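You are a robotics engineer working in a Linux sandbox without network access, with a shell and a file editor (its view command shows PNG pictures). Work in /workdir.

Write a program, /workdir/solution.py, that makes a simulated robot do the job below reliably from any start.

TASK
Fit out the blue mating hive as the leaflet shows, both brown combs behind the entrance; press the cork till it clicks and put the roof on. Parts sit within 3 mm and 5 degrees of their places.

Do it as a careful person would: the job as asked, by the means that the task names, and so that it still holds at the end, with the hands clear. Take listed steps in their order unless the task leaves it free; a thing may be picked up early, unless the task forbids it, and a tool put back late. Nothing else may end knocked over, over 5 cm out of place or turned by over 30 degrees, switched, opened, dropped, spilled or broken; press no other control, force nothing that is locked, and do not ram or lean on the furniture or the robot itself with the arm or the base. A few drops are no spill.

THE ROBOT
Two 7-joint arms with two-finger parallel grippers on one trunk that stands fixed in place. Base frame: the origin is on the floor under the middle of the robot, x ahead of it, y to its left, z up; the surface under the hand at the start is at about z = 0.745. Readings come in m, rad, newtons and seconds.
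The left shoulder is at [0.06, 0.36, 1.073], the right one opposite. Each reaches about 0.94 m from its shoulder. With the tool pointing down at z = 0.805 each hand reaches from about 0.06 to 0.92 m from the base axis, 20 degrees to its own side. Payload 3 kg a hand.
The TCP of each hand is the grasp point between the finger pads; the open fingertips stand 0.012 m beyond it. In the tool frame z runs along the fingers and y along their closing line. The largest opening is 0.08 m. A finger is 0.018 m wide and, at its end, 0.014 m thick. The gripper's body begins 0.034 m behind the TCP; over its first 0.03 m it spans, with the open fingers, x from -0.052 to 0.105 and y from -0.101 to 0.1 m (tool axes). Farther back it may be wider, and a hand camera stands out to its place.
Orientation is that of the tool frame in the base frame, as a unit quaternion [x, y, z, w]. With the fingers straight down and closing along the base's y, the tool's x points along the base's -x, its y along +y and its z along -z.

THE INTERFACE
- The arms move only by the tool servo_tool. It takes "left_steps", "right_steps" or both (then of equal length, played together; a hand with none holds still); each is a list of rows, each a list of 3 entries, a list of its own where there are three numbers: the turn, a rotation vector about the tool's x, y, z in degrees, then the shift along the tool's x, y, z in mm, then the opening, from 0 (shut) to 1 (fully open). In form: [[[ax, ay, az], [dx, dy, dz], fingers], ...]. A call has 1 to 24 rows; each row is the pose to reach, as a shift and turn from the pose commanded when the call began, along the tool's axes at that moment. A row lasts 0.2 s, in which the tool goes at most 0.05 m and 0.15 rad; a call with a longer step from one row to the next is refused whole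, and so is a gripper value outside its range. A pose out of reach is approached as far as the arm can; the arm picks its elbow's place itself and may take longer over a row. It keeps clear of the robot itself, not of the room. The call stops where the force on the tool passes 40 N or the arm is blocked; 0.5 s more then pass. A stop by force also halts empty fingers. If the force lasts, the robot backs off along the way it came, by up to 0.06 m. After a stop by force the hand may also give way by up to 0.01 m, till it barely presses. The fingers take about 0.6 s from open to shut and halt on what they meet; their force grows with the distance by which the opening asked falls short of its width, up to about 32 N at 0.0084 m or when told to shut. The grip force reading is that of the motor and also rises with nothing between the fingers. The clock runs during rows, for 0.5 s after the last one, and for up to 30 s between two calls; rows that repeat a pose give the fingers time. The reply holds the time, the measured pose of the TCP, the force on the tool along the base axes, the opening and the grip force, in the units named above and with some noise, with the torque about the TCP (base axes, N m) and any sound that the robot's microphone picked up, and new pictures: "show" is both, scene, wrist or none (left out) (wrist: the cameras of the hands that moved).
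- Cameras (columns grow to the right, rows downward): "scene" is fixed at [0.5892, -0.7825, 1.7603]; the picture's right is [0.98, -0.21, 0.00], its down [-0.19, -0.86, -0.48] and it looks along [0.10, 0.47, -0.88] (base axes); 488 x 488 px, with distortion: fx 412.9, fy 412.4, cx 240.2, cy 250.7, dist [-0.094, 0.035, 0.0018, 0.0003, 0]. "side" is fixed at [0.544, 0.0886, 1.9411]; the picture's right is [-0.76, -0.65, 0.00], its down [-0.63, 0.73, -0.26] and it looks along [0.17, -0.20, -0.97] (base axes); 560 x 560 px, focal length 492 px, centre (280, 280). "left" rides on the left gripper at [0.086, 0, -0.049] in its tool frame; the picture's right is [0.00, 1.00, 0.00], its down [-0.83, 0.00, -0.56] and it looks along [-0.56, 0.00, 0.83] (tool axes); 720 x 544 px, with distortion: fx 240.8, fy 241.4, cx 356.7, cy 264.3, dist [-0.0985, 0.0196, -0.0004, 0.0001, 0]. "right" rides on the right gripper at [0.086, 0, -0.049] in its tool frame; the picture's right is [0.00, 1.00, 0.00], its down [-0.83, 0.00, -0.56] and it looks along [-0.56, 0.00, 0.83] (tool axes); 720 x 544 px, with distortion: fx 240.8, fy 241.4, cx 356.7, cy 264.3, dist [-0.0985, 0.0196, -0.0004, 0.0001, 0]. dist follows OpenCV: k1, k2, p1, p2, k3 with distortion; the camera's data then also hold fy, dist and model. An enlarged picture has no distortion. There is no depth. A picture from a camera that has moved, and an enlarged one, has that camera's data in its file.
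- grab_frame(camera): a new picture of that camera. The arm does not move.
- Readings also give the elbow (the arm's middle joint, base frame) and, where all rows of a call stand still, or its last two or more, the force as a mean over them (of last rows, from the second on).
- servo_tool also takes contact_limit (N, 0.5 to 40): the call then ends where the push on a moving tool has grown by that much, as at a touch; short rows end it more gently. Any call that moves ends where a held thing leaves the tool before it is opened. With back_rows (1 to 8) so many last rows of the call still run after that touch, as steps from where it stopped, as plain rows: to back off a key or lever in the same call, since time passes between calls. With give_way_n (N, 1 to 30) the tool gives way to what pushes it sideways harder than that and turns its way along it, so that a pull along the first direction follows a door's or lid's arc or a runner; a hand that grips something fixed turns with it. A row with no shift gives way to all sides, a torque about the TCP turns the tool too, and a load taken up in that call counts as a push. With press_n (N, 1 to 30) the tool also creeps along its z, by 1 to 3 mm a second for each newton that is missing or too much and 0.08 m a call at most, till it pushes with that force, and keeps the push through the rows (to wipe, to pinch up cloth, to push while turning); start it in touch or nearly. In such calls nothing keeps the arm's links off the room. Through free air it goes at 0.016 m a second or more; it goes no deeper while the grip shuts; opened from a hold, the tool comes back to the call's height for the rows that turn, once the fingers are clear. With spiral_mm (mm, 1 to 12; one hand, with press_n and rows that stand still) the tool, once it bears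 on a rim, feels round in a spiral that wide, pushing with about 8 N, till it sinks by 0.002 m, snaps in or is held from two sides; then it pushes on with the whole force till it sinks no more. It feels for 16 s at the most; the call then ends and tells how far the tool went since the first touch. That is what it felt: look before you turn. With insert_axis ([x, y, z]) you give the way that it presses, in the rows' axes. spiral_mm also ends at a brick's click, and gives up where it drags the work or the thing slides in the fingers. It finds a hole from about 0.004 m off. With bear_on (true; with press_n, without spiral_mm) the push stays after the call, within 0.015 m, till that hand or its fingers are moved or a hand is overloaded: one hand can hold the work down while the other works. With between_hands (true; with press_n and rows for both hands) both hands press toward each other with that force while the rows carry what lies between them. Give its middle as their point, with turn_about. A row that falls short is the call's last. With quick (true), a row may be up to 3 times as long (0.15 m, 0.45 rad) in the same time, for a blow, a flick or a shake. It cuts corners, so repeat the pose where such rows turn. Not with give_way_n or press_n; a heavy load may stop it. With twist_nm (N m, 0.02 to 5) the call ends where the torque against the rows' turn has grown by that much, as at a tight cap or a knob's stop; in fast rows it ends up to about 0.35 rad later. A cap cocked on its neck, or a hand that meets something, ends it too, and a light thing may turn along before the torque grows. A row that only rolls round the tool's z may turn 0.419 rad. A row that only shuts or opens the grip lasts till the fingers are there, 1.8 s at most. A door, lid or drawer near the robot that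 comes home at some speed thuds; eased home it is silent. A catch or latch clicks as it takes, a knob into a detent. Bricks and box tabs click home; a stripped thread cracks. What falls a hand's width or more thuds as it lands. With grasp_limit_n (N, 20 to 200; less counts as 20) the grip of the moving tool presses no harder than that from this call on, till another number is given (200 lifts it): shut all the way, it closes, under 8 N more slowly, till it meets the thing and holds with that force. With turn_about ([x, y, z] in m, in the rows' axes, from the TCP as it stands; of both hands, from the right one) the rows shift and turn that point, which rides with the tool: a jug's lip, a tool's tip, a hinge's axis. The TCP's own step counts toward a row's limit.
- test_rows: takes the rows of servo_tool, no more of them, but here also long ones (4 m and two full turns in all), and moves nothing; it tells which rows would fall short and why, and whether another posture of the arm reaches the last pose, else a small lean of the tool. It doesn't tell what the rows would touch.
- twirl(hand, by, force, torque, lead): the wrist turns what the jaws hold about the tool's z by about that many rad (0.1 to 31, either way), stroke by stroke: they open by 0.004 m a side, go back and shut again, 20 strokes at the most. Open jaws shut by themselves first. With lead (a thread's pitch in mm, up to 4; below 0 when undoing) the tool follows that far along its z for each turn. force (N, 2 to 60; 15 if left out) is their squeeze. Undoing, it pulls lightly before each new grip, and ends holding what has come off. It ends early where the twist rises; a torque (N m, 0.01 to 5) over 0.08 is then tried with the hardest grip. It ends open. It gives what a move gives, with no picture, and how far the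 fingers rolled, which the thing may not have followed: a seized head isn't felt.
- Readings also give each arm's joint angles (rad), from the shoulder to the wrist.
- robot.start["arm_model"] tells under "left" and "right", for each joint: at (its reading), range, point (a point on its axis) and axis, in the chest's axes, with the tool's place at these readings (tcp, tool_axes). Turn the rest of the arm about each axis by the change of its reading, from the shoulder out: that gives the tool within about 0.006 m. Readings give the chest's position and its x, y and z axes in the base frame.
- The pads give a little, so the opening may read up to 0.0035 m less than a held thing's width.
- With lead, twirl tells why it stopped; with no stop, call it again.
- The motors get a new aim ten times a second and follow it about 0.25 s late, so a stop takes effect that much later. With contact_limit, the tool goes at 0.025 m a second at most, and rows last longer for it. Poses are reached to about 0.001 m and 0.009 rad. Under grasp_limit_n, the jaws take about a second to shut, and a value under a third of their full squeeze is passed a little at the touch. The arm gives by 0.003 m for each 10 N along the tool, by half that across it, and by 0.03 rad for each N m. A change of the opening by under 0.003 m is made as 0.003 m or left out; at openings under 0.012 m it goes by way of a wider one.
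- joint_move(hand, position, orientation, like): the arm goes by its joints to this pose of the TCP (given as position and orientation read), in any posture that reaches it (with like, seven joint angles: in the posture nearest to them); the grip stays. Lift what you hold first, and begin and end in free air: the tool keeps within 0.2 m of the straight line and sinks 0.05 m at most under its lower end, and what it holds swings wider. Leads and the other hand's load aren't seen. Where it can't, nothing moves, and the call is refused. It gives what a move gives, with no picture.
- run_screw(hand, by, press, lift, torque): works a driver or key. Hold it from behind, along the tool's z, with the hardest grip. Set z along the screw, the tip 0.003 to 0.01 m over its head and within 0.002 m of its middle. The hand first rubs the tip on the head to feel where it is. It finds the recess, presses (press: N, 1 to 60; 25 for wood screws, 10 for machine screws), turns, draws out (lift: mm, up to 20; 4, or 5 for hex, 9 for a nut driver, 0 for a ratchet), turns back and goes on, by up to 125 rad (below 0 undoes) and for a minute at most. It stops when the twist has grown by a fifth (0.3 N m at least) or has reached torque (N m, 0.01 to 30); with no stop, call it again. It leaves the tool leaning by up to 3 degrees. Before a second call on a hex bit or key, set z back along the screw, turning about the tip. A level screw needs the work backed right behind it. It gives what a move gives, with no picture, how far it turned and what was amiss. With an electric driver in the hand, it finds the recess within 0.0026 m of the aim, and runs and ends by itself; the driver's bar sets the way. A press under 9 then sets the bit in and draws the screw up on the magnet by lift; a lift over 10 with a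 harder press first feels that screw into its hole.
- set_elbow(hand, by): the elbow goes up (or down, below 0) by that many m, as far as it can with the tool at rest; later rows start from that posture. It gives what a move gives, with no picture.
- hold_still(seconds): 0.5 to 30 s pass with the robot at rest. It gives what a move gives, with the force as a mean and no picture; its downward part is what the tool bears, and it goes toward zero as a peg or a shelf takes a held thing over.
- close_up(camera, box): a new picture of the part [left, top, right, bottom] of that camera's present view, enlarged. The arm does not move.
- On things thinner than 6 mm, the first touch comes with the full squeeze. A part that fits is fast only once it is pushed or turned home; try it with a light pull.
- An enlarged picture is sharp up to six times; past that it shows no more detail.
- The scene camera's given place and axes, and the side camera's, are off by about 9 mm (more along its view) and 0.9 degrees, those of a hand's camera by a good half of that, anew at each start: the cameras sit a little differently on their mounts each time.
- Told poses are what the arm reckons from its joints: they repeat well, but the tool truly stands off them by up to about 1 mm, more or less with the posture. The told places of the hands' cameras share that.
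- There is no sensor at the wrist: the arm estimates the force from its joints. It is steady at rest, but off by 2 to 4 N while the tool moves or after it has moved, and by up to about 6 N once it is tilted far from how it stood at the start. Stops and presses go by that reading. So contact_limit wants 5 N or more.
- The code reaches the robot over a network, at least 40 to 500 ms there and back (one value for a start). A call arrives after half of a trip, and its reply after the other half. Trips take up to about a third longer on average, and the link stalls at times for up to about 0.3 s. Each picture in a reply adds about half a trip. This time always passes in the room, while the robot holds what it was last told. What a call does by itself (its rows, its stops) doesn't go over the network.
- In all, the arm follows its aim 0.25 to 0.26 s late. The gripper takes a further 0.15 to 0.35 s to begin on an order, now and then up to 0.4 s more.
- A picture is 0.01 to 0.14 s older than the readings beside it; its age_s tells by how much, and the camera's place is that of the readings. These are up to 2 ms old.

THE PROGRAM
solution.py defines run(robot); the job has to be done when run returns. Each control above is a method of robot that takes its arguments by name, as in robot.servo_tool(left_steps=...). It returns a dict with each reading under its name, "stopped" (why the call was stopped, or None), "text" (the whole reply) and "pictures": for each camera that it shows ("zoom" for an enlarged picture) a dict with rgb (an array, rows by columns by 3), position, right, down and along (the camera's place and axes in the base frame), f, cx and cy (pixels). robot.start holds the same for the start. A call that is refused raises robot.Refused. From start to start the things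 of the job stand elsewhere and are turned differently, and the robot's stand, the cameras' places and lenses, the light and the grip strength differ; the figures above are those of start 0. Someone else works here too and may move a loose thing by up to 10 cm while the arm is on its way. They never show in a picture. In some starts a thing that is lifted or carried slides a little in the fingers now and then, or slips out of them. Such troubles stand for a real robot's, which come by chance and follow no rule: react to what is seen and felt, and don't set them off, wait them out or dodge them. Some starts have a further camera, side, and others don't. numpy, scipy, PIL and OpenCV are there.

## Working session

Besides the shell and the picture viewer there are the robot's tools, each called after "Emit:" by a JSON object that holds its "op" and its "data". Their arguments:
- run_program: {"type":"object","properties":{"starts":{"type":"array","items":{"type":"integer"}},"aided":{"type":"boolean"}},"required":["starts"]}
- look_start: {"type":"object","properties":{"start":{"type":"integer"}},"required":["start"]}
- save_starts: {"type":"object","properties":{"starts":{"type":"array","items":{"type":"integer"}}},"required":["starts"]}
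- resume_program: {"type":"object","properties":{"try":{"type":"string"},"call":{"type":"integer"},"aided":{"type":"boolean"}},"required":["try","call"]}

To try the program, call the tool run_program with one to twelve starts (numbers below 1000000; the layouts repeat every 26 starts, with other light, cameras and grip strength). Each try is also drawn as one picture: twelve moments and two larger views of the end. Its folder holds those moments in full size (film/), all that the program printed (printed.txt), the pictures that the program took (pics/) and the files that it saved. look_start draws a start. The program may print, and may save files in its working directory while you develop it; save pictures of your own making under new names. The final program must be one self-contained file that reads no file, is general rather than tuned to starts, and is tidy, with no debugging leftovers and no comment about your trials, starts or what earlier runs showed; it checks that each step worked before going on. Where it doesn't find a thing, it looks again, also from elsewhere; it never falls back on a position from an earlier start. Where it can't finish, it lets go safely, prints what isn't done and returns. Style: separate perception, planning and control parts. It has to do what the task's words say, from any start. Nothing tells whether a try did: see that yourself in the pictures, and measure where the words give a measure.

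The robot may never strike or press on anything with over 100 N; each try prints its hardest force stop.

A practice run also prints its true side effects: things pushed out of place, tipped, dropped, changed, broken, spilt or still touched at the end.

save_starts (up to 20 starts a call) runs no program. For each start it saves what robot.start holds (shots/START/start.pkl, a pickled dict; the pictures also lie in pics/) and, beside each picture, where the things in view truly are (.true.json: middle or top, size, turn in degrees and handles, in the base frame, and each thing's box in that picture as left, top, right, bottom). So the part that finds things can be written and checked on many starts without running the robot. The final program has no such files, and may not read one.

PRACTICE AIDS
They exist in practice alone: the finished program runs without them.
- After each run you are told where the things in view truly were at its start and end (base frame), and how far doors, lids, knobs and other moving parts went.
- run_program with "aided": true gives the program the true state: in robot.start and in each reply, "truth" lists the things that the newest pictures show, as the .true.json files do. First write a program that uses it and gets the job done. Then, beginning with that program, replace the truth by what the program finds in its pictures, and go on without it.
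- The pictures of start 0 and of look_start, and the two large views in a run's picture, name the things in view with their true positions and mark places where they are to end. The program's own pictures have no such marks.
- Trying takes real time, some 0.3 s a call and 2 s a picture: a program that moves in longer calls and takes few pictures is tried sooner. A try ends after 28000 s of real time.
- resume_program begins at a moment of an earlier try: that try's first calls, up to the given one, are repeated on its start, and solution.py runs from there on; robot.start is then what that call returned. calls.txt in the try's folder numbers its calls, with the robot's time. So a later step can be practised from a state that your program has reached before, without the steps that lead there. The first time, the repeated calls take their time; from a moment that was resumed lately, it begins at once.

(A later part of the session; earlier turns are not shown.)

```bash
cd /workdir; sed -n 276,286p src/c_fitting.py; cat src/e_world.py src/h_arm.py
```

```text
            for mount, change in zip(mounts, step[len(estimates):]):
                mount.error = mount.error + change
    for estimate, spread in zip(estimates, np.sqrt(np.diag(np.linalg.inv(normal))).reshape(-1, 6)):
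        estimate.expected_worth, estimate.found_worth, estimate.spread = 0.0, 0.0, spread
    for index, view, shape, targets, weight, _ in matches:
        estimate = estimates[index]
        residual = edge_equations(view, estimate, shape, targets)[0]
        close = np.abs(residual) < max(1.3, 0.55 * MM / view.pixel_size(estimate.body.middle))
        estimate.expected_worth += shape.worth.sum()
        estimate.found_worth += (shape.worth * weight)[close].sum()
# ======================================================================================
# Perception, part 3: keeping track of the things
# ======================================================================================

HIVE_TOP = TABLE + KINDS["hive"].solid.high[2]
FAIR_SUPPORT, GOOD_SUPPORT = 0.38, 0.62
LEAST_WORTH = 40                # with fewer pixels of edge in view, a thing counts as hidden


class World:
    """What is known to stand on the table."""

    def __init__(self):
        self.bodies = {}
        self.bases = {}         # for each part that sits in another: that one
        self.unsure = set()     # things that may no longer be where they were seen
        self.table = None       # the sides of an area that is surely table top

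    def __getitem__(self, name):
        return self.bodies[name]

    def riders(self, name):
        return [part for rider, base in self.bases.items() if base == name for part in (rider, *self.riders(rider))]

    def root(self, name):
        return self.root(self.bases[name]) if name in self.bases else name

    def without(self, *names):
        return [body for name, body in self.bodies.items() if name not in names]

    def put(self, name, at):
        """Note a thing's pose; what sits in it goes along."""
        if name in self.bodies:
            change = at @ inverse(self[name].pose)
            for rider in self.riders(name):
                self.bodies[rider] = body_of(rider, change @ self[rider].pose)
        self.bodies[name] = body_of(name, at)

    def copy(self):
        twin = World()
        twin.bodies, twin.bases, twin.table = dict(self.bodies), dict(self.bases), self.table
        return twin

    def mark_table(self):
        """Take the area between the large things, as they stand now, for table top."""
        points = [body.corners if KINDS[name].on_table else body.middle
                  for name, body in self.bodies.items() if KINDS[name].on_table or KINDS[name].lid]
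        self.table = ConvexHull(np.vstack(points)[:, :2]).equations

    def overhang(self, points):
        """How far each point lies outside the known table top."""
        return (points[..., :2] @ self.table[:, :2].T + self.table[:, 2]).max(-1)

    def table_spots(self):
        grid = np.array(list(itertools.product(*map(np.arange, *WORK_AREA, [15 * MM] * 2), [TABLE])))
        return grid[self.overhang(grid) < -10 * MM]

    def take(self, name):
        self.bases.pop(name, None)
        return self.bodies.pop(name)

    def goal(self, where):
        return self[where.base].pose @ where.seat if where.base else where.seat

    def stands(self, name):
        return STANDS.get(KINDS[name], []) if "frame board" in self.bodies else []

    def near_its_place(self, name):
        where = LEAFLET.get(name)
        if not where or not {name, where.base} <= self.bodies.keys():
            return False
        return norm((self[name].middle - self[name].at(self.goal(where)).middle)[:2]) < 30 * MM

    @property
    def ceiling(self):
        """The height above which the way is free."""
        return max([HIVE_TOP, *(body.corners[:, 2].max() for body in self.bodies.values())])


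def leeway_of(name):
    """How far a thing may stand off the pose noted for it, in a close look."""
    return doubt(4, 1, 0.3, 3) if KINDS[name].on_table else doubt(4, 2, 3, 4)


def search(world, name, views, hints=(), decoys=()):
    """The best fit of a thing anywhere in the views, judged with the parts that sit in it; or None."""
    found = recognise(name, views, [*world.without(name, *world.riders(name)), *decoys], hints)
    if found and world.riders(name):
        laden = world.copy()
        laden.put(name, found.body.pose)
        fit([found], views, laden.without(name), (3, 1.5, 0.8, 0.6))
    return found


def locate(world, name, views, strictness=1.0, decoys=()):
    """Look for a thing in its place and its stands, then anywhere in the views; notes it and gives its support."""
    noted = [world[name].pose] if name in world.bodies else []
    if world.near_its_place(name) and sits(world, name, LEAFLET[name], views, FAIR_SUPPORT):
        return GOOD_SUPPORT
    stands = [world.goal(stand) for stand in world.stands(name)]
    likely = stands + noted if world.near_its_place(name) or world.riders(name) else stands
    best = best_fit(name, likely, views, world.without(name), leeway_of(name))
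    if best and (best.support < FAIR_SUPPORT or best.found_worth < LEAST_WORTH):
        best = None
    if not best or best.support < GOOD_SUPPORT:
        found = search(world, name, views, noted, decoys)
        if not best or (found and found.support > best.support + 0.1 and not alike(
                name, found.body.pose, best.body.pose, 10 * MM, 30 * DEG)):
            best = found
    if not best or best.support < strictness * KINDS[name].least_support:
        return 0.0
    world.put(name, best.body.pose)
    world.bases.pop(name, None)
    if any(alike(name, best.body.pose, stand, 8 * MM) for stand in stands):
        world.bases[name] = "frame board"
    elif world.near_its_place(name):
        settle(world, name, LEAFLET[name])
    return best.support


def follow(world, name, views):
    """Whether a thing may still stand where it was noted; if it shows there, its pose is made more exact."""
    at = world[name].pose
    expected = upright(*at[:2, 3], TABLE, yaw_of(at)) if KINDS[name].on_table else at
    near = Estimate(body_of(name, expected), leeway_of(name))
    fit([near], views, world.without(name), (6, 4, 2, 1, 0.6, 0.5))
    if near.expected_worth < LEAST_WORTH:
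        return True
    if near.support < GOOD_SUPPORT and world.root(name) in (name, "frame board"):
        far = search(world, name, views)
        if (far and far.support > max(near.support + 0.1, KINDS[name].least_support)
                and far.found_worth > near.found_worth and not alike(name, far.body.pose, near.body.pose, 8 * MM)):
            world.put(name, far.body.pose)
            return False
    if near.support >= FAIR_SUPPORT:
        world.put(name, near.body.pose)
    return near.support >= FAIR_SUPPORT


def fit_with_play(body, views, others):
    """The pose of a part that lies level in its seat, a millimetre or two off the given pose."""
    fits = [Estimate(body.at(body.pose @ shift(x * MM, y * MM)), doubt(1.5, 0.05, 0.05, 1.5))
            for x, y in ((0, 0), (2, 0), (-2, 0), (0, 2), (0, -2))]
    for estimate in fits:
        fit([estimate], views, others, (2, 1.5, 1, 0.6, 0.5))
    return max(fits, key=lambda estimate: estimate.found_worth)


def follow_base(world, name, views):
    """Like follow, for a thing that others go into and that may itself sit, with some play, in the hive."""
    root = world.root(name)
    there = follow(world, root, views)
    if name != root:
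        estimate = fit_with_play(world[name], views, world.without(name))
        if estimate.support >= FAIR_SUPPORT and (there or estimate.found_worth > LEAST_WORTH):
            world.put(name, estimate.body.pose)
            return True
    return there


def support_in(view, body):
    estimate = Estimate(body, doubt(0.1, 0.1, 0.1, 0.1))
    fit([estimate], [view], (), (0.6,))
    return estimate.support


def agree(mount, sightings):
    """Set a mount so that its views show one upright thing; each comes with the thing's pose in its camera's axes."""
    def misfit(values):
        mount.error, back = values[:6] * mount.doubt, inverse(upright(*values[6:8] * MM, TABLE, values[8] * DEG))
        offs = [back @ view.camera @ seen for view, seen in sightings]
        return np.concatenate([values[:6], *(np.r_[off[:3, 3] / MM, rotvec(off) / (0.3 * DEG)] for off in offs)])

    starts = [view.told @ seen for view, seen in sightings]
    best = min((least_squares(misfit, np.r_[np.zeros(6), at[:2, 3] / MM, yaw_of(at) / DEG], loss="cauchy", f_scale=3)
                for at in starts), key=lambda result: result.cost).x
    mount.error = best[:6] * mount.doubt
    return upright(*best[6:8] * MM, TABLE, best[8] * DEG)


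def fit_mount(mount, hive, near_views, far_views):
    """Set a camera's mount from its views of the hive; gives the hive as they show it, or None if they don't."""
    mount.error, sightings = np.zeros(6), []
    for view in near_views:
        guesses = [hive.pose, *interleaved(edge_guesses(KINDS["hive"], [view], ()))]
        found = best_fit("hive", guesses, [view], (), doubt(20, 8, 1.5, 10))
        if found.support > FAIR_SUPPORT:
            sightings.append((view, inverse(view.told) @ found.body.pose))
    if not sightings or len(near_views) < 2:
        return None
    estimate, results = Estimate(hive.at(agree(mount, sightings)), doubt(15, 0.05, 0.02, 5)), []
    for views in (near_views, near_views + far_views):
        for _ in range(2):
            fit([estimate], views, (), (5, 3, 2, 1.2, 0.7, 0.6), [mount], 300)
        results.append((min(support_in(view, estimate.body) for view in near_views), estimate.body.pose, mount.error))
    support, at, mount.error = results[int(results[1][0] > 0.9 * results[0][0])]
    if support < 0.5:
        mount.error = np.zeros(6)
        return None
    return hive.at(at)


def pin(view, body, others):
    """Move a view's camera a little, so that it agrees with a body's noted pose; tells whether it then does."""
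    view.told, view.mount = view.camera, Mount([1.5 * MM] * 3, 0.25 * DEG)
    estimate = Estimate(body, doubt(0.02, 0.02, 0.01, 0.01))
    fit([estimate], [view], others, (5, 3, 2, 1, 0.7, 0.6), [view.mount])
    return estimate.support >= FAIR_SUPPORT


def fit_load(load, tool, views, others):
    """The pose of the part in the fingers, where it may have slid or swung about their closing line."""
    leeway = np.array([2 * MM, 0.5 * MM, 2.5 * MM, 1 * DEG, 4 * DEG, 1 * DEG])
    in_hand, estimates = inverse(tool) @ load.pose, []
    for swing, slide in itertools.product((0, -8, 8, -18, 18, -30, 30), (0, 7)):
        guess = moved(tool @ pose(rot(EY, swing * DEG)) @ in_hand, -EZ * slide * MM)
        estimates.append(Estimate(load.at(guess), leeway, tool[:3, :3], inverse(in_hand)[:3, 3]))
        fit(estimates[-1:], views, others, (5, 3, 2, 1, 0.6, 0.4))
        if estimates[0].support > GOOD_SUPPORT:
            break
    best = max(estimates, key=lambda estimate: estimate.found_worth * estimate.support)
    return best if best.support > estimates[0].support + 0.1 else estimates[0]


def is_down(body, seat):
    """Whether a part has gone all the way down into a seat, whose walls then hold it in place."""
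    level = abs((body.middle - body.at(seat).middle)[2]) < 2.2 * MM
    plumb = abs(body.pose[:3, 2] @ seat[:3, 2]) > np.cos(4 * DEG)
    return level and plumb and alike(body.name, body.pose, seat, 8 * MM, 9 * DEG)


def settle(world, name, where):
    """Note whether a part is down in a place; if so it lies level there, off its seat only by its play."""
    body, seat = world[name], world.goal(where)
    world.bases.pop(name, None)
    if is_down(body, seat):
        twin = min(twins_of(name, seat), key=lambda twin: angle_between(twin, body.pose))
        level = body.at(twin @ pose(rot(EZ, yaw_of(inverse(twin) @ body.pose))))
        world.put(name, moved(level.pose, (body.middle - level.middle) * (1, 1, 0)))
        world.bases[name] = where.base


def fit_pale_top(body, views, walls):
    """The pose of a pale part between darker walls, where its edges are soft, from the patch that its top makes."""
    solid = body.solid
    spans = [np.arange(-half - 4 * MM, half + 4.3 * MM, 0.7 * MM) for half in solid.high[:2]]
    grid = np.array(list(itertools.product(*spans, [solid.high[2] - 1.5 * MM])))
    points, pale, seen = apply(body.pose, grid), np.zeros(len(grid)), np.zeros(len(grid))
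    for view in views:
        pixels, ways = view.project(points), np.linalg.norm(points - view.camera[:3, 3], axis=1)
        shown = view.inside(pixels) & (view.hits(pixels, walls[0], walls[1:])[0] > ways + 1 * MM)
        if shown.any():
            rgb = view.sample(view.smooth, pixels[shown])
            white = max(np.percentile(rgb.min(1), 70), 0.45 * np.percentile(rgb.max(1), 70), 1)
            pale[shown] += ramp(rgb.min(1) / white, 0.15, 0.45)
            seen += shown

    def change(values):
        return upright(*values[:2] * MM, 0, values[2] * DEG)

    def patch(values):
        return seen * ramp(solid.gaps(apply(inverse(change(values)), grid), 1 * MM), 0.8 * MM, -0.6 * MM)
    best = least_squares(lambda values: np.r_[patch(values) - pale, 0.3 * values], np.zeros(3)).x
    common, either = np.minimum(patch(best), pale).sum(), np.maximum(patch(best), pale).sum() + 1
    return Estimate(body.at(body.pose @ change(best)), doubt(1, 0, 0, 1), expected_worth=either / 10,
                    found_worth=either / 10 * (common / either) ** 5)


def fit_seated(world, name, where, views):
    """The pose of a part that was let go at a place: in its seat, unless it is plainly higher up or aslant."""
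    seat, middle, others = world.goal(where), KINDS[name].solid.centre, world.without(name)
    seated = (fit_pale_top if where.roomy else fit_with_play)(body_of(name, seat), views, others)
    guesses = [moved(seat, EZ * height) for height in (0, 6 * MM, 13 * MM, where.entry)]
    guesses += [moved(seat, EZ * 6 * MM) @ pose(rot(axis, angle * DEG), middle) @ shift(*-middle)
                for axis in (EX, EY) for angle in (-14, 14)]
    caught = best_fit(name, guesses, views, others, doubt(4, 4, 6, 6))
    return caught if caught and caught.support > max(seated.support + 0.1, FAIR_SUPPORT) else seated


def sits(world, name, where, views, least_support):
    """Whether a part that was let go at a place has gone down into it; notes its pose if it shows there."""
    follow_base(world, where.base, views)
    estimate = fit_seated(world, name, where, views)
    if estimate.support <= least_support and colour_share(estimate.body, views, world.without(), 0.7) <= 0.5:
        return False
    world.put(name, estimate.body.pose)
    settle(world, name, where)
    return name in world.bases
# ======================================================================================
# Control, part 1: one arm with its gripper and camera
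# ======================================================================================

WIDEST = 80 * MM
MOST_ROWS = 24
PLAIN_POSTURE = [0, 0.6, 0, 1.7, 0, 1.1, 0]
CAMERA_ON_TOOL = pose(np.array([[0, 1, 0], [-0.8275, 0, -0.5614], [-0.5614, 0, 0.8275]]).T, (0.08635, 0, -0.0484))


class Setback(Exception):
    """A step went wrong in a way that another try may mend."""


class NotFound(Setback):
    """A search of the whole table came to nothing."""


class Arm:
    def __init__(self, robot, side):
        self.robot, self.side = robot, side
        self.chain = Chain(robot.start, side)
        self.lens = robot.start["pictures"][side]
        self.mount = Mount((4 * MM, 4 * MM, 8 * MM), 0.6 * DEG)
        self.clicked = False    # since this was last cleared
        self.wound_up = False
        self.read(robot.start)
        self.aim, self.opening = self.tool, WIDEST
        self.held = None        # a Body in the tool's frame
        self.grasp = None

    def read(self, reply):
        turn = Rotation.from_quat(reply[self.side + "_orientation"]).as_matrix()
        self.tool = pose(turn, reply[self.side + "_position"])
        self.width = reply[self.side + "_width"]
        self.force = np.array(reply[self.side + "_ft_force"])
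        self.joints = np.array(reply[self.side + "_joint angles"])
        self.clicked |= "snap" in reply["text"] or "click" in reply["text"]
        self.reply = reply

    @property
    def load(self):
        return self.held.at(self.tool @ self.held.pose) if self.held else None

    @property
    def blind(self):
        return self.held is not None and KINDS[self.held.name].lid

    @property
    def parts(self):
        return [Body("gripper", gripper_solid(self.width), self.tool), *filter(None, [self.load])]

    @property
    def holding(self):
        """Whether the jaws stand as far apart as the thing between them is wide."""
        return self.held is not None and abs(self.width - self.grasp.width) < min(
            self.grasp.slack, 0.75 * self.grasp.width)

    def play(self, poses, **options):
        """Lead the tool through these poses; tells whether it was stopped on the way."""
        for first in range(0, len(poses), MOST_ROWS):
            part, back = poses[first:first + MOST_ROWS], inverse(self.aim)
            rows = [[(rotvec(back @ step) / DEG).tolist(), ((back @ step)[:3, 3] / MM).tolist(),
                     float(self.opening / WIDEST)] for step in part]
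            try:
                self.read(self.robot.servo_tool(**{self.side + "_steps": rows}, **options))
            except self.robot.Refused as refusal:
                raise Setback(f"the {self.side} arm refused a move: {refusal}") from refusal
            short = distance(self.tool, part[-1]) > 8 * MM or angle_between(self.tool, part[-1]) > 4 * DEG
            if self.reply["stopped"] or short:
                self.wound_up |= "at its end" in self.reply["text"]
                self.chain.girth += 20 * MM * ("forearm on something" in self.reply["text"])
                self.aim = self.tool
                return True
            self.aim = part[-1]
        return False

    def move(self, poses):
        """A move through free air."""
        if self.play(poses):
            raise Setback(f"the {self.side} arm did not get there: {self.reply['stopped'] or 'out of reach'}")

    def feel(self, poses, limit=8):
        """A slow move that ends at a touch; tells whether there was one."""
        return self.play(poses, contact_limit=limit)

    def bear_down(self, poses, force):
        """Lead the tool through these poses while it presses downward."""
        self.play(poses, press_n=force, insert_axis=(-EZ @ self.aim[:3, :3]).tolist())
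        self.aim = self.tool

    def ease_off(self):
        """Come up from pressing, and take the pose that the tool then springs back to as its aim."""
        rows = creep(self.aim, moved(self.aim, EZ * 30 * MM), 6 * MM)
        self.play(rows + rows[-1:] * 3)
        self.aim = self.tool

    def set_fingers(self, opening, **options):
        self.opening = float(np.clip(opening, 0, WIDEST))
        self.play([self.aim], **options)

    @property
    def contorted(self):
        """Whether the arm has run against a joint's end, or has its shoulder or forearm turned so that it may."""
        return self.wound_up or (abs(self.joints[0]) > 1.7 and self.joints[1] < 0) or abs(self.joints[4]) > 2.2

    def unwind(self, tool):
        """Go by the joints to the plainest posture that has the tool at this pose."""
        try:
            self.read(self.robot.joint_move(hand=self.side, position=tool[:3, 3].tolist(), like=PLAIN_POSTURE,
                                            orientation=Rotation.from_matrix(tool[:3, :3]).as_quat().tolist()))
        except self.robot.Refused:
            return
        self.aim, self.wound_up = self.tool if self.reply["stopped"] else tool, False

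    def aim_for(self, tool):
        """The pose to ask for, near the present one, so that the tool comes to rest at this one."""
        return tool @ inverse(self.tool) @ self.aim

    def look(self, points=None, margin=12 * MM):
        """An enlarged picture around these points, or of all that lies above the fingers."""
        size = np.array(self.lens["rgb"].shape[1::-1])
        low, high = size * (0.16, 0), size * (0.84, 0.68)
        if points is not None:
            local = apply(inverse(self.tool @ CAMERA_ON_TOOL @ self.mount.correction), points)
            flat = capped(local[:, :2] / np.maximum(local[:, 2:], 0.01), 1.6)
            radius = (flat ** 2).sum(1, keepdims=True)
            bend = self.lens.get("dist", (0, 0))
            pixels = self.lens["f"] * flat * (1 + bend[0] * radius + bend[1] * radius ** 2)
            pixels += (self.lens["cx"], self.lens["cy"])
            rim = self.lens["f"] * margin / max(np.median(local[:, 2]), 0.05)
            low, high = np.clip(pixels.min(0) - rim, 0, size), np.clip(pixels.max(0) + rim, 0, size)
        half = np.maximum((high - low) / 2, size / 12)
        middle = np.clip((low + high) / 2, half, size - half)
        corners = [int(value) for value in (*(middle - half), *(middle + half))]
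        view = View(self.robot.close_up(camera=self.side, box=corners)["pictures"]["zoom"], self.mount)
        self.tool = view.told @ inverse(CAMERA_ON_TOOL)
        view.robot_parts = self.parts
        return view
```

```bash
cd /workdir; cat src/i_mover.py src/j_skills.py
```

```text
# ======================================================================================
# Control, part 2: moving about, and taking the pictures that perception needs
# ======================================================================================

SURVEY_SPOTS = {"left": ((0.85, 0.28), (0.74, 0.05)), "right": ((0.74, -0.15), (0.85, -0.4), (0.74, -0.6))}
SURVEY_ORDER = ("hive", "frame board", "feeder", "fondant", "gate", "cell holder", "cork", "excluder",
                "yellow frame 1", "yellow frame 2", "yellow frame 3", "brown comb 1", "brown comb 2",
                "roof", "inner cover", "roof board")
MOST_DECOYS = 2     # spots of one overview that get a close look
FARTHEST = 1.0      # m from a shoulder


class Mover:
    """Takes one arm at a time over the table; the other one waits at its side."""

    def __init__(self, robot, world):
        self.world = world
        self.arms = [Arm(robot, side) for side in ("left", "right")]

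    def other(self, arm):
        return self.arms[arm is self.arms[0]]

    def over(self, arm, tool):
        return at_least(tool, safe_level(arm, [tool], self.world.ceiling))

    def rise(self, arm):
        goal = self.over(arm, arm.aim)
        if distance(arm.aim, goal) > 1 * MM:
            arm.move(line(arm.aim, goal))

    def fly(self, arm, goal):
        way = arm.chain.sweep(arm.aim, goal)
        level = safe_level(arm, [way(share) for share in np.linspace(0, 1, 9)], self.world.ceiling)
        stops = [arm.aim, at_least(arm.aim, level), at_least(goal, level), goal]
        stretches = [(start, end) for start, end in zip(stops, stops[1:]) if not np.allclose(start, end, atol=1e-4)]
        arm.move([row for stretch in stretches for row in eased(arm.chain.sweep(*stretch), 0.6 if arm.held else 1)])

    def park(self, arm):
        if arm.contorted:
            swing = 2 * arm.held.solid.radius if arm.held else 0
            arm.play(line(arm.aim, at_least(arm.aim, self.world.ceiling + max(swing + 0.09, 0.21))))
            arm.unwind(at_least(parking_pose(arm), arm.aim[2, 3]))
        if distance(arm.aim, parking_pose(arm)) > 10 * MM:
            self.fly(arm, parking_pose(arm))

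    def travel(self, arm, goal):
        """To this pose, or to above it where it lies among the things."""
        for _ in range(2):
            if in_the_way(self.other(arm), arm.aim, goal):
                self.park(self.other(arm))
            if arm.contorted:
                self.park(arm)
            self.fly(arm, self.over(arm, goal))
            if arm.held or not arm.contorted:
                break

    def lower(self, arm, goal):
        """Across to above this pose, then down to it."""
        self.grope(arm, [at_least(goal, arm.aim[2, 3]), goal], 5 * MM)

    def grope(self, arm, stops, stride):
        """Through these poses by feel."""
        if arm.feel([row for start, end in zip([arm.aim, *stops], stops) for row in creep(start, end, stride)]):
            raise Setback(f"the {arm.side} hand touched something on its way down")

    def nearest(self, point):
        """The arm to look at a point with."""
        return min(self.arms, key=lambda arm: (arm.blind, arm.chain.span(point)))


class Scout:
    """Looks for things with the hand cameras."""

    def __init__(self, mover):
        self.mover, self.world = mover, mover.world

    def snap(self, arm, target, heading, height, points=None, margin=12 * MM, **wishes):
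        """A list with one view of the target, or with none if the arm can't get one."""
        tool = viewpoint(arm, target, heading, height, self.world.ceiling, **wishes)
        if tool is None:
            return []
        self.mover.travel(arm, tool)
        return [arm.look(points, margin)]

    def overview(self, heading=0.0):
        """Views of the whole table."""
        return [view for arm in self.mover.arms for spot in SURVEY_SPOTS[arm.side]
                for view in self.snap(self.mover.other(arm) if arm.blind else arm, np.r_[spot, TABLE], heading, 0.36)]

    def circle(self, arm, body, turns, height, margin=12 * MM, slant=0.4):
        """Views of a thing from several sides."""
        top = np.r_[body.middle[:2], body.corners[:, 2].max()]
        relief = Relief(self.world.without(body.name, *self.world.riders(body.name)))
        return [view for turn in turns for view in self.snap(
            arm, top, arm.chain.bearing(top) + turn * DEG, height, body.corners, margin, relief=relief, slant=slant)]

    def calibrate(self, arm, far_views):
        """Learn how the camera sits on the hand, from the hive seen from three sides; tells whether it worked."""
        views = self.circle(arm, self.world["hive"], (-65, 0, 65), 0.18)
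        hive = fit_mount(arm.mount, self.world["hive"], views, [view for view in far_views if view.mount is arm.mount])
        if hive:
            self.world.put("hive", hive.pose)
        return hive is not None

    def survey(self):
        """Find the hive, set up both cameras on it, and note where everything else is."""
        waiting, views = self.mover.arms[::-1], []
        for heading in (0, 0, 70 * DEG, -70 * DEG):
            views = self.overview(heading)
            hive = recognise("hive", views, ())
            if hive and hive.support > FAIR_SUPPORT / 2:
                self.world.put("hive", hive.body.pose)
                waiting = list(itertools.dropwhile(lambda arm: self.calibrate(arm, views), waiting))
                if not waiting and distance(hive.body.pose, self.world["hive"].pose) < 25 * MM:
                    break
        if waiting:
            raise Setback("the hive was not found")
        for name in SURVEY_ORDER[1:]:
            locate(self.world, name, views)
        self.world.mark_table()

    def inspect(self, name):
        """A close look from several sides at a thing that is roughly known; tells whether it is there."""
        body = self.world[name]
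        arm, views = self.mover.nearest(body.middle), []
        for turns, margin, slant in (((-45, 45), 40, 0.4), ((-120, 0, 120), 40, 0.95), ((-90, 90, 170), 110, 0.4)):
            views += self.circle(arm, self.world[name], turns, 0.11 + body.solid.radius * 0.6, margin * MM, slant)
            support = locate(self.world, name, views)
            if support > 0.45 and (len(views) > 2 or tilt_of(self.world[name].pose) < 15 * DEG):
                break
        return support > 0

    def check_sightings(self, name, views):
        """Go and look where the views seem to show a thing, the likeliest spot first; tells whether it is found."""
        decoys = []
        while len(decoys) < MOST_DECOYS and locate(self.world, name, views, 0.6, decoys):
            body = self.world[name]
            if self.mover.nearest(body.middle).chain.span(body.middle) < FARTHEST and self.inspect(name):
                return True
            decoys.append(replace(body, name="decoy"))
        return False

    def find(self, name):
        """Look for a thing where it was last, then all over the table from one side after another."""
        found = name in self.world.bodies and self.inspect(name)
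        for heading in (0, 70 * DEG, -70 * DEG):
            if not found:
                views = self.overview(heading)
                for other in SURVEY_ORDER:
                    if other != name and other in self.world.bodies and other not in self.world.bases:
                        follow(self.world, other, views)
                found = self.check_sightings(name, views)
        if not found:
            raise NotFound(f"the {name} was not found")
        self.world.unsure.discard(name)

    def confirm(self, name, views):
        if not follow_base(self.world, name, views):
            self.lose(self.world.root(name))

    def lose(self, *names):
        self.world.unsure.update(names)
        raise Setback(f"the {names[0]} is not where it was")

    def measure(self, arm, name):
        """Make a thing's pose exact, as this arm reckons it."""
        self.confirm(name, self.circle(arm, self.world[name], (-35, 35), 0.17))

    def sight(self, arm, name):
        """Check from where the arm stands that a thing hasn't moved."""
        if not follow(self.world, name, [arm.look(self.world[name].corners, 30 * MM)]):
            self.lose(name, self.world.root(name))

    def check_seat(self, arm, name, where):
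        """Look at a part that was let go at a place, in doubt also from two sides, and note whether it sits there."""
        world, body = self.world, self.world[name]
        views = [arm.look(body.corners, 30 * MM)]
        world.unsure.discard(name)
        if not sits(world, name, where, views, 0.5):
            views += self.circle(arm, body, (-45, 45), 0.1 + 0.4 * body.solid.radius, 30 * MM)
            if not sits(world, name, where, views, FAIR_SUPPORT):
                world.unsure.add(name)

    def side_view(self, arm, root):
        """A list with a view, by the idle arm, of the part in this arm's hand and the thing below it; or with none."""
        other, load = self.mover.other(arm), arm.load
        if not watches(other.aim, load.middle):
            tool = watching_pose(other, load.middle, arm.tool[:3, 1], self.world.ceiling)
            if tool is None:
                return []
            self.mover.fly(other, tool)
        view = other.look(np.vstack([load.corners, self.world[root].corners]), 5 * MM)
        view.robot_parts += arm.parts
        if pin(view, self.world[root], self.world.without()):
            return [view]
        return self.lose(root) if arm.blind else []

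    def take_aim(self, arm, where):
        """Measure where the base stands and how the part, now above its seat, sits in the fingers."""
        world, load = self.world, arm.load
        views = [arm.look(np.vstack([load.corners, load.at(world.goal(where)).corners]), 20 * MM)]
        if where.base:
            if not arm.blind:
                self.confirm(where.base, views)
            views += self.side_view(arm, world.root(where.base))
        found = fit_load(arm.load, arm.tool, views, world.without())
        if found.expected_worth > LEAST_WORTH and found.support < 0.7 * FAIR_SUPPORT:
            raise Setback(f"the {load.name} does not show in the fingers as it was taken")
        arm.held = load.at(inverse(arm.tool) @ found.body.pose)
# ======================================================================================
# Control, part 3: picking, inserting, pressing and dragging
# ======================================================================================

SIDESTEPS = np.array([(0, 0, 0), (0, 0, 0), (0.8, 0.8, 0), (-0.8, -0.8, 0), (0.8, -0.8, 0), (-0.8, 0.8, 0)]) * MM
PUSHES = (20, 30)   # N


class Hands:
    def __init__(self, scout):
        self.scout, self.mover, self.world = scout, scout.mover, scout.world

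    def grip(self, arm, name, start, grasp):
        """Shut the jaws on a thing; start is the twin of its pose that the grasp refers to."""
        world = self.world
        hold = inverse(world[name].pose) @ start @ grasp.hold
        arm.opening = grasp.opening
        self.mover.travel(arm, start @ grasp.hold @ shift(z=-grasp.standoff))
        self.scout.sight(arm, name)
        world.unsure.add(name)
        self.mover.lower(arm, arm.aim_for(world[name].pose @ hold) @ shift(z=-grasp.standoff))
        self.scout.sight(arm, name)
        tool = arm.aim_for(world[name].pose @ hold)
        self.mover.grope(arm, [tool @ shift(z=-grasp.standoff), tool], 3.5 * MM)
        arm.set_fingers(0, grasp_limit_n=min(KINDS[name].squeeze, grasp.squeeze))
        arm.held, arm.grasp = body_of(name, inverse(grasp.hold)), grasp
        if not arm.holding:
            self.let_go(arm)
            raise Setback(f"the jaws missed the {name}")
        world.unsure.discard(name)

    def let_go(self, arm):
        arm.held = None
        arm.set_fingers(max(arm.grasp.opening, arm.width + 4 * MM))
        back = arm.aim @ shift(z=-STANDOFF)
        arm.move(creep(arm.aim, back, 8 * MM) + line(back, self.mover.over(arm, moved(back, EZ * 45 * MM))))

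    def pick(self, name, leg):
        arm = leg.arm
        self.grip(arm, name, leg.start, leg.grasp)
        self.world.take(name)
        loose = moved(arm.aim, EZ * 20 * MM)
        arm.move(creep(arm.aim, loose, 5 * MM) + line(loose, self.mover.over(arm, loose)))

    def slide(self, name, leg):
        """Take a thing by its wall and slide it over the table to the leg's place."""
        arm, world = leg.arm, self.world
        self.grip(arm, name, leg.start, leg.grasp)
        hold = inverse(world[name].pose) @ arm.aim
        try:
            arm.feel([at @ hold for at in creep(world[name].pose, leg.where.seat, 5 * MM)], 20)
        finally:
            world.put(name, arm.tool @ inverse(hold))
            world.unsure.add(name)
            self.let_go(arm)

    def draw_out(self, name, leg):
        """Take a part out of a tight spot and set it down in the open."""
        arm = leg.arm
        self.grip(arm, name, leg.start, leg.grasp)
        self.world.take(name)
        arm.feel(creep(arm.aim, arm.aim @ shift(z=-leg.grasp.standoff), 4 * MM), 12)
        if not arm.holding:
            raise Setback(f"the {name} slipped from the fingers")
        self.put_aside(arm)

    def put_aside(self, arm):
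        """Set the part in the hand down on a roomy spot of the table."""
        name = arm.held.name
        tool = plan_setting_down(Planner(self.world, self.mover.arms, name, LEAFLET[name]), arm)
        self.mover.travel(arm, tool)
        arm.feel(creep(arm.aim, tool, 4 * MM))
        self.world.put(name, arm.load.pose)
        self.world.unsure.add(name)
        self.let_go(arm)

    def tool_for(self, arm, where, height):
        """The tool's pose that has the part this far above its seat."""
        return moved(self.world.goal(where) @ inverse(arm.held.pose), EZ * height)

    def line_up(self, arm, where, height):
        """Bring the part to this height above its seat, and measure there how the two stand."""
        goal = self.tool_for(arm, where, height)
        if where.base:
            goal = moved(goal, self.world[where.base].pose[:3, :3] @ where.wide)
        if distance(goal, arm.aim) > 0.2 * MM:
            self.mover.lower(arm, goal)
        self.scout.take_aim(arm, where)

    def release_height(self, arm, where):
        """How far above the seat the fingers have room to open."""
        relief = Relief(self.world.without())
        rise = float(relief.gripper_rise(self.tool_for(arm, where, 0)[None], arm.grasp.opening, 1)[0])
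        if rise > where.drop + 3 * MM:
            raise Setback(f"the {arm.held.name} has shifted in the fingers")
        return rise + 1 * MM if rise > 1 * MM else max(rise, 0.4 * MM)

    def deliver(self, leg):
        """Carry the part in the hand to the leg's place, put it in and let go."""
        arm, where, name = leg.arm, leg.where, leg.arm.held.name
        self.mover.travel(arm, self.tool_for(arm, where, where.entry + 20 * MM))
        clear = HIVE_TOP + 12 * MM - body_of(name, self.world.goal(where)).corners[:, 2].min()
        if clear > where.entry + 25 * MM:
            self.line_up(arm, where, clear)
        for sidestep in SIDESTEPS:
            self.line_up(arm, where, max(where.entry, self.release_height(arm, where)) + 6 * MM)
            if self.insert(arm, where, sidestep):
                self.world.put(name, self.world.goal(where))
                self.let_go(arm)
                return
        if where.base:
            self.world.unsure.add(self.world.root(where.base))
        raise Setback(f"the {name} did not go in")

    def insert(self, arm, where, sidestep):
        """One straight way down to the seat; tells whether the part got there or fell, and draws it back if not."""
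        rise = self.release_height(arm, where)
        heights = np.unique(np.maximum([where.entry + 4 * MM, where.entry - 6 * MM, rise + 4 * MM, rise], rise))[::-1]
        stops = [moved(arm.aim_for(self.tool_for(arm, where, height)), sidestep) for height in heights]
        arm.move(creep(arm.aim, stops[0], 2 * MM) + stops[:1])
        rows = []
        for start, end in zip(stops, stops[1:]):
            rows += creep(start, end, 1.5 * MM if start is stops[0] or end is stops[-1] else 5 * MM)
        arm.feel(rows)
        if not arm.holding or arm.tool[2, 3] - stops[-1][2, 3] < (2.5 if where.base else 8) * MM:
            return True
        arm.move(creep(arm.aim, at_least(arm.aim, stops[0][2, 3] + 2 * MM), 4 * MM))
        return False

    def touch(self, arm, tool, name):
        """Set the shut fingertips on a thing, as at this pose; tells whether they met it."""
        arm.opening, hold = 0, inverse(self.world[name].pose) @ tool
        self.mover.travel(arm, tool)
        self.scout.sight(arm, self.world.root(name))
        tool = pose(tool[:3, :3], (self.world[name].pose @ hold)[:3, 3])
        self.mover.lower(arm, moved(tool, EZ * 6 * MM))
        return arm.feel(creep(arm.aim, moved(tool, -EZ * 11 * MM), 1.2 * MM), 6)

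    def press(self, name):
        """Press a part down into its seat with the shut fingertips."""
        body = self.world[name]
        top = np.r_[body.middle[:2], body.corners[:, 2].max()]
        arm, tool = fingertip_pose(self.mover.arms, Relief(self.world.without()), top)
        if self.touch(arm, tool, name):
            for force in PUSHES:
                if not arm.clicked:
                    arm.bear_down([arm.aim] * 6, force)
            if not arm.clicked:
                arm.feel(creep(arm.aim, moved(arm.aim, -EZ * 6 * MM), 0.4 * MM), 8)
            arm.ease_off()
        self.mover.rise(arm)

    def stroke(self, arm, tool, name, way, force):
        """Draw a thing along this way with the shut fingertips pressed on its top, as at this pose."""
        if self.touch(arm, tool, name):
            self.world.unsure.add(name)
            for share in (0, 0.5, 0.5) if norm(way) > 20 * MM else (0, 1):
                rows = creep(arm.aim, moved(arm.aim, share * way), min(norm(way) / 5, 3 * MM))
                arm.bear_down(rows + rows[-1:] * 2, force)
            self.world.put(name, moved(self.world[name].pose, way))
            arm.ease_off()
        self.mover.rise(arm)

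    def drag(self, name):
        """Draw a thing to a handier place; tells whether a hand can get at it to do so."""
        plan = plan_drag(self.world, self.mover.arms, name)
        if plan:
            arm, tool, way = plan
            self.stroke(arm, tool, name, way, 8)
            self.world.unsure.add(name)
        return plan is not None

    def shove(self, name, shove):
        """Push a thing along the table with the side of the fingers."""
        arm, start = shove.arm, shove.tool @ shift(z=-DRAW)
        arm.opening = shove.opening
        self.mover.travel(arm, start)
        self.scout.sight(arm, name)
        self.world.unsure.add(name)
        self.mover.lower(arm, arm.aim_for(start))
        self.mover.grope(arm, [arm.aim_for(shove.tool)], 3.5 * MM)
        arm.feel(creep(arm.aim, moved(arm.aim, shove.way), 3 * MM))
        self.world.put(name, moved(self.world[name].pose, (arm.tool - shove.tool)[:3, 3] * (1, 1, 0)))
        free = moved(arm.aim, -3 * MM * unit(shove.way))
        arm.move([free] + creep(free, free @ shift(z=-DRAW), 8 * MM))
        self.mover.rise(arm)

    def centre(self, name):
        """Slide a part toward the middle of its seat."""
        spot, way = plan_centring(self.world, name)
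        arm, tool = fingertip_pose(self.mover.arms, Relief(self.world.without()), spot + way / 2)
        self.stroke(arm, moved(tool, -way / 2), name, way, 5)
        self.scout.check_seat(arm, name, LEAFLET[name])
```

```bash
cd /workdir; cat src/k_job.py; cat t_log.py t_all.py
```

```text
# ======================================================================================
# The job: the leaflet's steps, each one checked
# ======================================================================================

MOST_TRIES = 16
MOST_SEARCHES = 2
MOST_NUDGES = 4


class Job:
    def __init__(self, robot):
        self.world = World()
        self.mover = Mover(robot, self.world)
        self.scout = Scout(self.mover)
        self.hands = Hands(self.scout)
        self.done = []
        self.failed = []        # grasps that came to nothing
        self.fumbles = 0        # setbacks with the present grip
        self.nudges = 0

    @property
    def loaded_arm(self):
        return next((arm for arm in self.mover.arms if arm.held), None)

    def refresh(self, name):
        """Find again whatever may have moved, and the part that is needed next."""
        world = self.world
        if name not in world.bodies and not self.loaded_arm:
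            world.unsure.add(name)
        for other in SURVEY_ORDER:
            if other in world.unsure:
                self.scout.find(other)

    def make_room(self):
        """Slide the hive to where the arms can do the rest of the job better; tells whether there is such a place."""
        leg = plan_hive_move(self.world, self.mover.arms, self.failed)
        if leg:
            self.failed.append(leg.grasp)
            self.hands.slide("hive", leg)
        return leg is not None

    def dig_out(self, name):
        """Draw, drag or push a part out of a tight spot, or lift away what hems it in; tells whether it can."""
        world, arms = self.world, self.mover.arms
        leg = plan_drawing_out(world, arms, name, self.failed)
        doubtful = leg is None or leg.cost > SURE_DRAW
        if doubtful and KINDS[name].solid.radius > 45 * MM and self.hands.drag(name):
            return True
        if doubtful and (shove := plan_shove(world, arms, name, self.failed)):
            self.failed.append(Grasp(inverse(world[name].pose) @ shove.tool, 0, 0))
            self.hands.shove(name, shove)
        elif doubtful and (clearing := plan_clearing(world, arms, name, self.failed)):
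            self.hands.pick(*clearing)
            self.hands.put_aside(clearing[1].arm)
        elif leg:
            self.failed.append(leg.grasp)
            self.hands.draw_out(name, leg)
        else:
            return False
        return True

    def unblock(self, name, planner):
        """Move a part that no grasp can take to its place, or else the hive."""
        world = self.world
        loose = name not in world.bases and not KINDS[name].lid and np.isfinite(planner.endings.min())
        far = way_into_reach(self.mover.arms, world[name])[1].any()
        if (loose and self.dig_out(name)) or (far and self.hands.drag(name)):
            return
        if world.near_its_place(name):
            self.hands.press(name)
            world.unsure.add(name)
        elif not (self.make_room() or self.hands.drag(name)):
            world.unsure.add(name)
            raise Setback("no hand can get at it")

    def carry(self, name):
        """Bring a part one leg nearer to its place."""
        planner, arm = Planner(self.world, self.mover.arms, name, LEAFLET[name]), self.loaded_arm
        if arm and (arm.held.name != name or (self.fumbles >= 2 and KINDS[name].rests)):
            return self.hands.put_aside(arm)
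        leg = planner.from_hand(arm) if arm else planner.from_table(self.failed)
        if leg is None:
            return self.hands.put_aside(arm) if arm else self.unblock(name, planner)
        if not arm:
            if KINDS[name].lid:
                self.scout.measure(leg.arm, "hive")
            self.failed.append(leg.grasp)
            self.fumbles = 0
            self.hands.pick(name, leg)
        self.hands.deliver(leg)
        self.failed.clear()
        if leg.where.base:
            self.scout.check_seat(leg.arm, name, leg.where)
        else:
            self.world.unsure.add(name)

    def recover(self):
        """After a setback: note a part that was lost, and draw the hands up."""
        for arm in self.mover.arms:
            if arm.held and not arm.holding:
                self.world.put(arm.held.name, set_down(arm.held.solid, arm.load.pose, TABLE + BOARD))
                self.world.unsure.add(arm.held.name)
                arm.held = None
            self.fumbles += arm.held is not None
            self.mover.rise(arm)

    def is_seated(self, name):
        return self.world.bases.get(name) == LEAFLET[name].base and name not in self.world.unsure

    def is_done(self, name):
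        if not self.is_seated(name):
            return False
        if LEAFLET[name].roomy:
            return self.nudges >= MOST_NUDGES or plan_centring(self.world, name) is None
        return name != "cork" or any(arm.clicked for arm in self.mover.arms)

    def bring_home(self, name):
        """Centre a seated part that has play, or press it in."""
        if LEAFLET[name].roomy:
            self.nudges += 1
            self.hands.centre(name)
        else:
            self.hands.press(name)

    def step(self, name):
        """Tells whether the part came to sit in its place."""
        if name in self.world.bodies and name not in self.world.bases and tilt_of(self.world[name].pose) > 15 * DEG:
            self.world.unsure.add(name)
        for arm in self.mover.arms:
            arm.clicked = False
        searches = 0
        for _ in range(MOST_TRIES):
            try:
                self.refresh(name)
                if not self.is_seated(name):
                    self.carry(name)
                elif not self.is_done(name):
                    self.bring_home(name)
            except Setback as setback:
                print(f"{name}: {setback}")
                searches += isinstance(setback, NotFound)
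                self.recover()
            if self.is_done(name) or searches >= MOST_SEARCHES:
                break
        return self.is_done(name)

    def prepare(self):
        """See to it that the hive stands well."""
        for _ in range(MOST_TRIES):
            try:
                self.refresh("hive")
                self.make_room()
                return
            except Setback as setback:
                print(f"hive: {setback}")
                self.recover()

    def run(self):
        self.scout.survey()
        self.prepare()
        for name in LEAFLET:
            if not self.step(name):
                break
            self.done.append(name)

    def finish(self):
        for arm in self.mover.arms:
            try:
                if arm.held:
                    self.hands.put_aside(arm)
                self.mover.park(arm)
            except Setback as setback:
                print(setback)
        missing = [name for name in LEAFLET if name not in self.done]
        print("Not done: " + ", ".join(missing) if missing else "The hive is fitted out.")


def run(robot):
    job = Job(robot)
    try:
        job.run()
    except Setback as setback:
        print(f"Stopped: {setback}")
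    job.finish()
# ---- development tail: logs fits and saves overlays
import pickle,time,os,traceback
from PIL import Image
np.set_printoptions(suppress=True,linewidth=170,precision=2)
_J=[];_T0=time.time();_N=[0];_LOG=[];_JOB=[None];_TRUTH={}
_NAMES={'hive':'mating hive body','frame board':'frame board','roof board':'hive roof board','feeder':'hive feeder','fondant':'bee fondant','excluder':'queen excluder','gate':'entrance gate','inner cover':'inner cover','cell holder':'queen cell holder','cork':'feed hole cork','roof':'hive roof','brown':'brown comb frame','yellow':'yellow foundation frame'}
_MSG=[];_print=print
def print(*a,**k):
    _print(*a,**k)
    if not str(a[0]).startswith(('[',' ')):_MSG.append(str(a[0])[:70])
def _p(*a): print(f'[{_N[0]} {time.time()-_T0:.0f}s]',*a,flush=True)
def _d(a,b,frame=None):
    R=np.eye(3) if frame is None else frame[:3,:3]
    return f'{((a[:3,3]-b[:3,3])@R*1000).round(1)} {(rotvec(a[:3,:3]@b[:3,:3].T)@R/DEG).round(1)}'
def _tr(name,T):
    r=_TRUTH.get(_NAMES[name if name in _NAMES else name.split()[0]])
    if not r: return ''
    m=apply(T,KINDS[name].solid.centre);t=min(r,key=lambda t:norm(m-t['centre']))
    return f" true{((m-t['centre'])*1000).round(1)} tilt {tilt_of(T)/DEG:.0f}/{t['tilt']}"
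def _draw(tag,views,bodies,others):
    for k,view in enumerate(views):
        im=view.rgb.copy();n=0
        for b in bodies:
            s=outline(b,view,[o for o in list(bodies)+list(others) if o is not b and o.name!=b.name],700)
            if not len(s.local): continue
            px=view.project(apply(b.pose,s.local));off,w=find_edges(view,px,s,3);n+=len(px)
            for p,o,ww in zip(px,off,w):
                cv2.circle(im,tuple(int(round(a*16)) for a in (p-0.5)),14,(0,255,0) if abs(o)<1.5 and ww>0.3 else (255,0,255),-1,cv2.LINE_AA,4)
        if n or len(views)<3: Image.fromarray(im).save(f'o{view.number:03d}_{tag.replace(" ","")}.jpg',quality=85)
class _Spy:
    def __init__(s,r): s._r=r;s.start=r.start;s.Refused=r.Refused
    def __getattr__(s,n):
        f=getattr(s._r,n)
        def g(**k):
            r=f(**k);_N[0]+=1
            if 'left_position' in r:_J.append((_N[0],n,r['time_s'],[(r[s+'_position'],r[s+'_orientation'],r[s+'_joint angles'],r[s+'_elbow'],r[s+'_width']) for s in('left','right')]))
            if r.get('truth'):
                tr=r['truth'];names={t['name'] for t in tr}
                for nm in names:_TRUTH[nm]=[t for t in tr if t['name']==nm]
            extra=[l for l in r['text'].split('\n') if 'joints allow' not in l and not l.startswith(('time_s','left_','right_','chest','Picture','picture','truth'))and l.strip()]
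            if n=='servo_tool' and (r['stopped'] or extra):
                side='left' if 'left_steps' in k else 'right'
                _p('   reply',r['stopped'],' | '.join(extra)[:260],'F',np.array(r[side+'_ft_force']),'z %.1f'%(r[side+'_position'][2]*1000))
            return r
        return g
_look=Arm.look
def _look2(self,*a,**k):
    v=_look(self,*a,**k);v.number=_N[0];w=_JOB[0].world
    _LOG.append(dict(n=_N[0],side=self.side,rgb=cv2.imencode('.png',v.rgb)[1],position=v.told[:3,3],right=v.told[:3,0],down=v.told[:3,1],along=v.told[:3,2],f=v.focal,cx=v.centre[0],cy=v.centre[1],width=self.width,mount=self.mount.error.copy(),other=[(a.tool,a.width,a.held and (a.held.name,a.held.pose)) for a in _JOB[0].mover.arms if a is not self][0],held=self.held and (self.held.name,self.held.pose),world={n:b.pose for n,b in w.bodies.items()},bases=dict(w.bases),truth=dict(_TRUTH)))
    return v
Arm.look=_look2
_fit=fit;_LAST=[None]
def fit(e,*a,**k):
    _fit(e,*a,**k)
    if _LAST[0] is None:_LAST[0]=e[0]
_follow=follow
def follow(world,name,views):
    old=world[name].pose;_LAST[0]=None;r=_follow(world,name,views);e=_LAST[0]
    _p('follow',name,r,f'{e.support:.2f}/{e.expected_worth:.0f}',_d(e.body.pose,old,old),_tr(name,e.body.pose))
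    if len(views)<4:_draw('f'+name,views,[e.body],world.without(name))
    return r
_locate=locate
def locate(world,name,views,*a):
    r=_locate(world,name,views,*a)
    _p('locate',name,f'{r:.2f}',world.bases.get(name,''),(world[name].middle*1000).round() if r else '',f'yaw {yaw_of(world[name].pose)/DEG:.0f}' if r else '',_tr(name,world[name].pose) if r else '')
    if r and views[0].number>25:_draw('l'+name,views,[world[name]],world.without(name))
    return r
_fit_load=fit_load
def fit_load(load,tool,views,others):
    e=_fit_load(load,tool,views,others);_p('load',load.name,f'{e.support:.2f}/{e.expected_worth:.0f}',_d(e.body.pose,load.pose,tool),_tr(load.name,e.body.pose))
    _draw('h'+load.name,views,[e.body],others);return e
_pin=pin
def pin(view,body,others):
    _LAST[0]=None;r=_pin(view,body,others);_p('pin',f'{_LAST[0].support:.2f}',(view.mount.error[:3]/MM).round(1),(view.mount.error[3:]/DEG).round(2));return r
_share=colour_share
def colour_share(body,views,others,*a):
    r=_share(body,views,others,*a)
    if a:_p('share',body.name,f'{r:.2f}')
    return r
_fit_seated=fit_seated
def fit_seated(world,name,where,views):
    e=_fit_seated(world,name,where,views)
    if e:
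        g=min(twins_of(name,world.goal(where)),key=lambda t:angle_between(t,e.body.pose));w,a=offset_of(name,e.body.pose,g)
        _p('SEAT',name,f'{e.support:.2f}/{e.expected_worth:.0f} off {w/MM:.1f}mm {a/DEG:.1f}deg',_d(e.body.pose,g,g),_tr(name,e.body.pose));_draw('s'+name,views,[e.body],world.without(name))
    return e
def _wrap(cls,name,before=None,after=None):
    f=getattr(cls,name)
    def g(self,*a,**k):
        if before:_p(name,before(self,*a))
        r=f(self,*a,**k)
        if after:_p(name,'->',after(self,r,*a))
        return r
    setattr(cls,name,g)
def _leg(l):
    if l is None: return 'NONE'
    t=l.start@l.grasp.hold;e=_JOB[0].world.goal(l.where)@l.grasp.hold
    return f'{l.arm.side[0]} c={l.cost:.1f} w={l.grasp.width/MM:.0f} tcp={(l.grasp.hold[:3,3]/MM).round().astype(int).tolist()} lean={lean_of(t)/DEG:.0f} hd={heading_of(t)/DEG:.0f} to {l.where.base} lean={lean_of(e)/DEG:.0f} hd={heading_of(e)/DEG:.0f}'
_wrap(Planner,'from_table',after=lambda s,r,*a:_leg(r));_wrap(Planner,'from_hand',after=lambda s,r,*a:_leg(r))
_wrap(Scout,'calibrate',after=lambda s,r,arm,*a:f'{arm.side} {r} {(arm.mount.error[:3]*1000).round(1)} {(arm.mount.error[3:]/DEG).round(2)}'+_tr('hive',s.world['hive'].pose))
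_wrap(Hands,'grip',after=lambda s,r,arm,*a:f'width {arm.width/MM:.1f} F {arm.force}')
_wrap(Hands,'insert',after=lambda s,r,arm,where,side:f'{r} above seat {_d(arm.load.pose,s.world.goal(where),s.world.goal(where))} F {arm.force}')
_wrap(Arm,'unwind',before=lambda a,t:f'{a.side} {a.joints}',after=lambda a,r,t:f'{a.joints}')
_wrap(Hands,'slide',before=lambda s,n,l:_leg(l)+f' {l.where.seat[:2,3]} {yaw_of(l.where.seat)/DEG:.0f}')
_wrap(Hands,'stroke',before=lambda s,a,t,n,w,f:f'{n} {w/MM} lean {lean_of(t)/DEG:.0f}');_wrap(Hands,'drag',before=lambda s,n:n);_wrap(Hands,'put_aside',before=lambda s,a:a.held.name)
_wrap(Hands,'press',after=lambda s,r,*a:[a.clicked for a in s.mover.arms]);_wrap(Hands,'draw_out',before=lambda s,n,l:f'c={l.cost:.1f} w={l.grasp.width/MM:.0f} lean={lean_of(l.start@l.grasp.hold)/DEG:.0f} hd={heading_of(l.start@l.grasp.hold)/DEG:.0f}')
_wrap(Hands,'shove',before=lambda s,n,v:f'{v.arm.side[0]} c={v.cost:.1f} o={v.opening} at {(v.tool[:3,3]*1000).round()} lean {lean_of(v.tool)/DEG:.0f} hd {heading_of(v.tool)/DEG:.0f} way {(v.way*1000).round()}')
_SNAPS={}
def _snap(job,name):
    w=job.world
    if name not in _SNAPS:
        st={k:v for k,v in job.mover.arms[0].robot.start.items() if k in('arm_model','chest axes','chest position')}
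        st['pictures']={a.side:{k:(v.shape if k=='rgb' else v) for k,v in a.lens.items()} for a in job.mover.arms}
        _SNAPS[name]=dict(n=_N[0],start=st,poses={n:b.pose for n,b in w.bodies.items()},bases=dict(w.bases),unsure=set(w.unsure),table=w.table,done=list(job.done),
          arms=[dict(error=a.mount.error.copy(),aim=a.aim,opening=a.opening,reply={k:v for k,v in a.reply.items() if k.startswith(a.side)}) for a in job.mover.arms])
        pickle.dump(_SNAPS,open('snaps.pkl','wb'))
    return '=========== '+name+' '+' '.join(str(a.joints[:3].round(1)) for a in job.mover.arms)
_wrap(Job,"step",before=_snap)
_init=Job.__init__
def _init2(self,robot):_init(self,robot);_JOB[0]=self
Job.__init__=_init2
_run=run
def run(robot):
    try:_run(_Spy(robot))
    except Exception: print(traceback.format_exc())
    finally:
        print(' '*3000+'|'.join(m for m in _MSG)[-400:]); pickle.dump(_LOG,open('log.pkl','wb'));pickle.dump(_J,open('joints.pkl','wb'));_p('end')
MOST_TRIES=12
def _all(self):
    self.scout.survey();self.prepare()
    for name in LEAFLET:
        if self.step(name): self.done.append(name)
        elif name in ('feeder','inner cover') or 'hive' in self.world.unsure: break
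        else:
            try:
                if self.loaded_arm: self.hands.put_aside(self.loaded_arm)
            except Setback as s: print(s);self.recover()
            self.world.unsure.discard(name)
Job.run=_all
```

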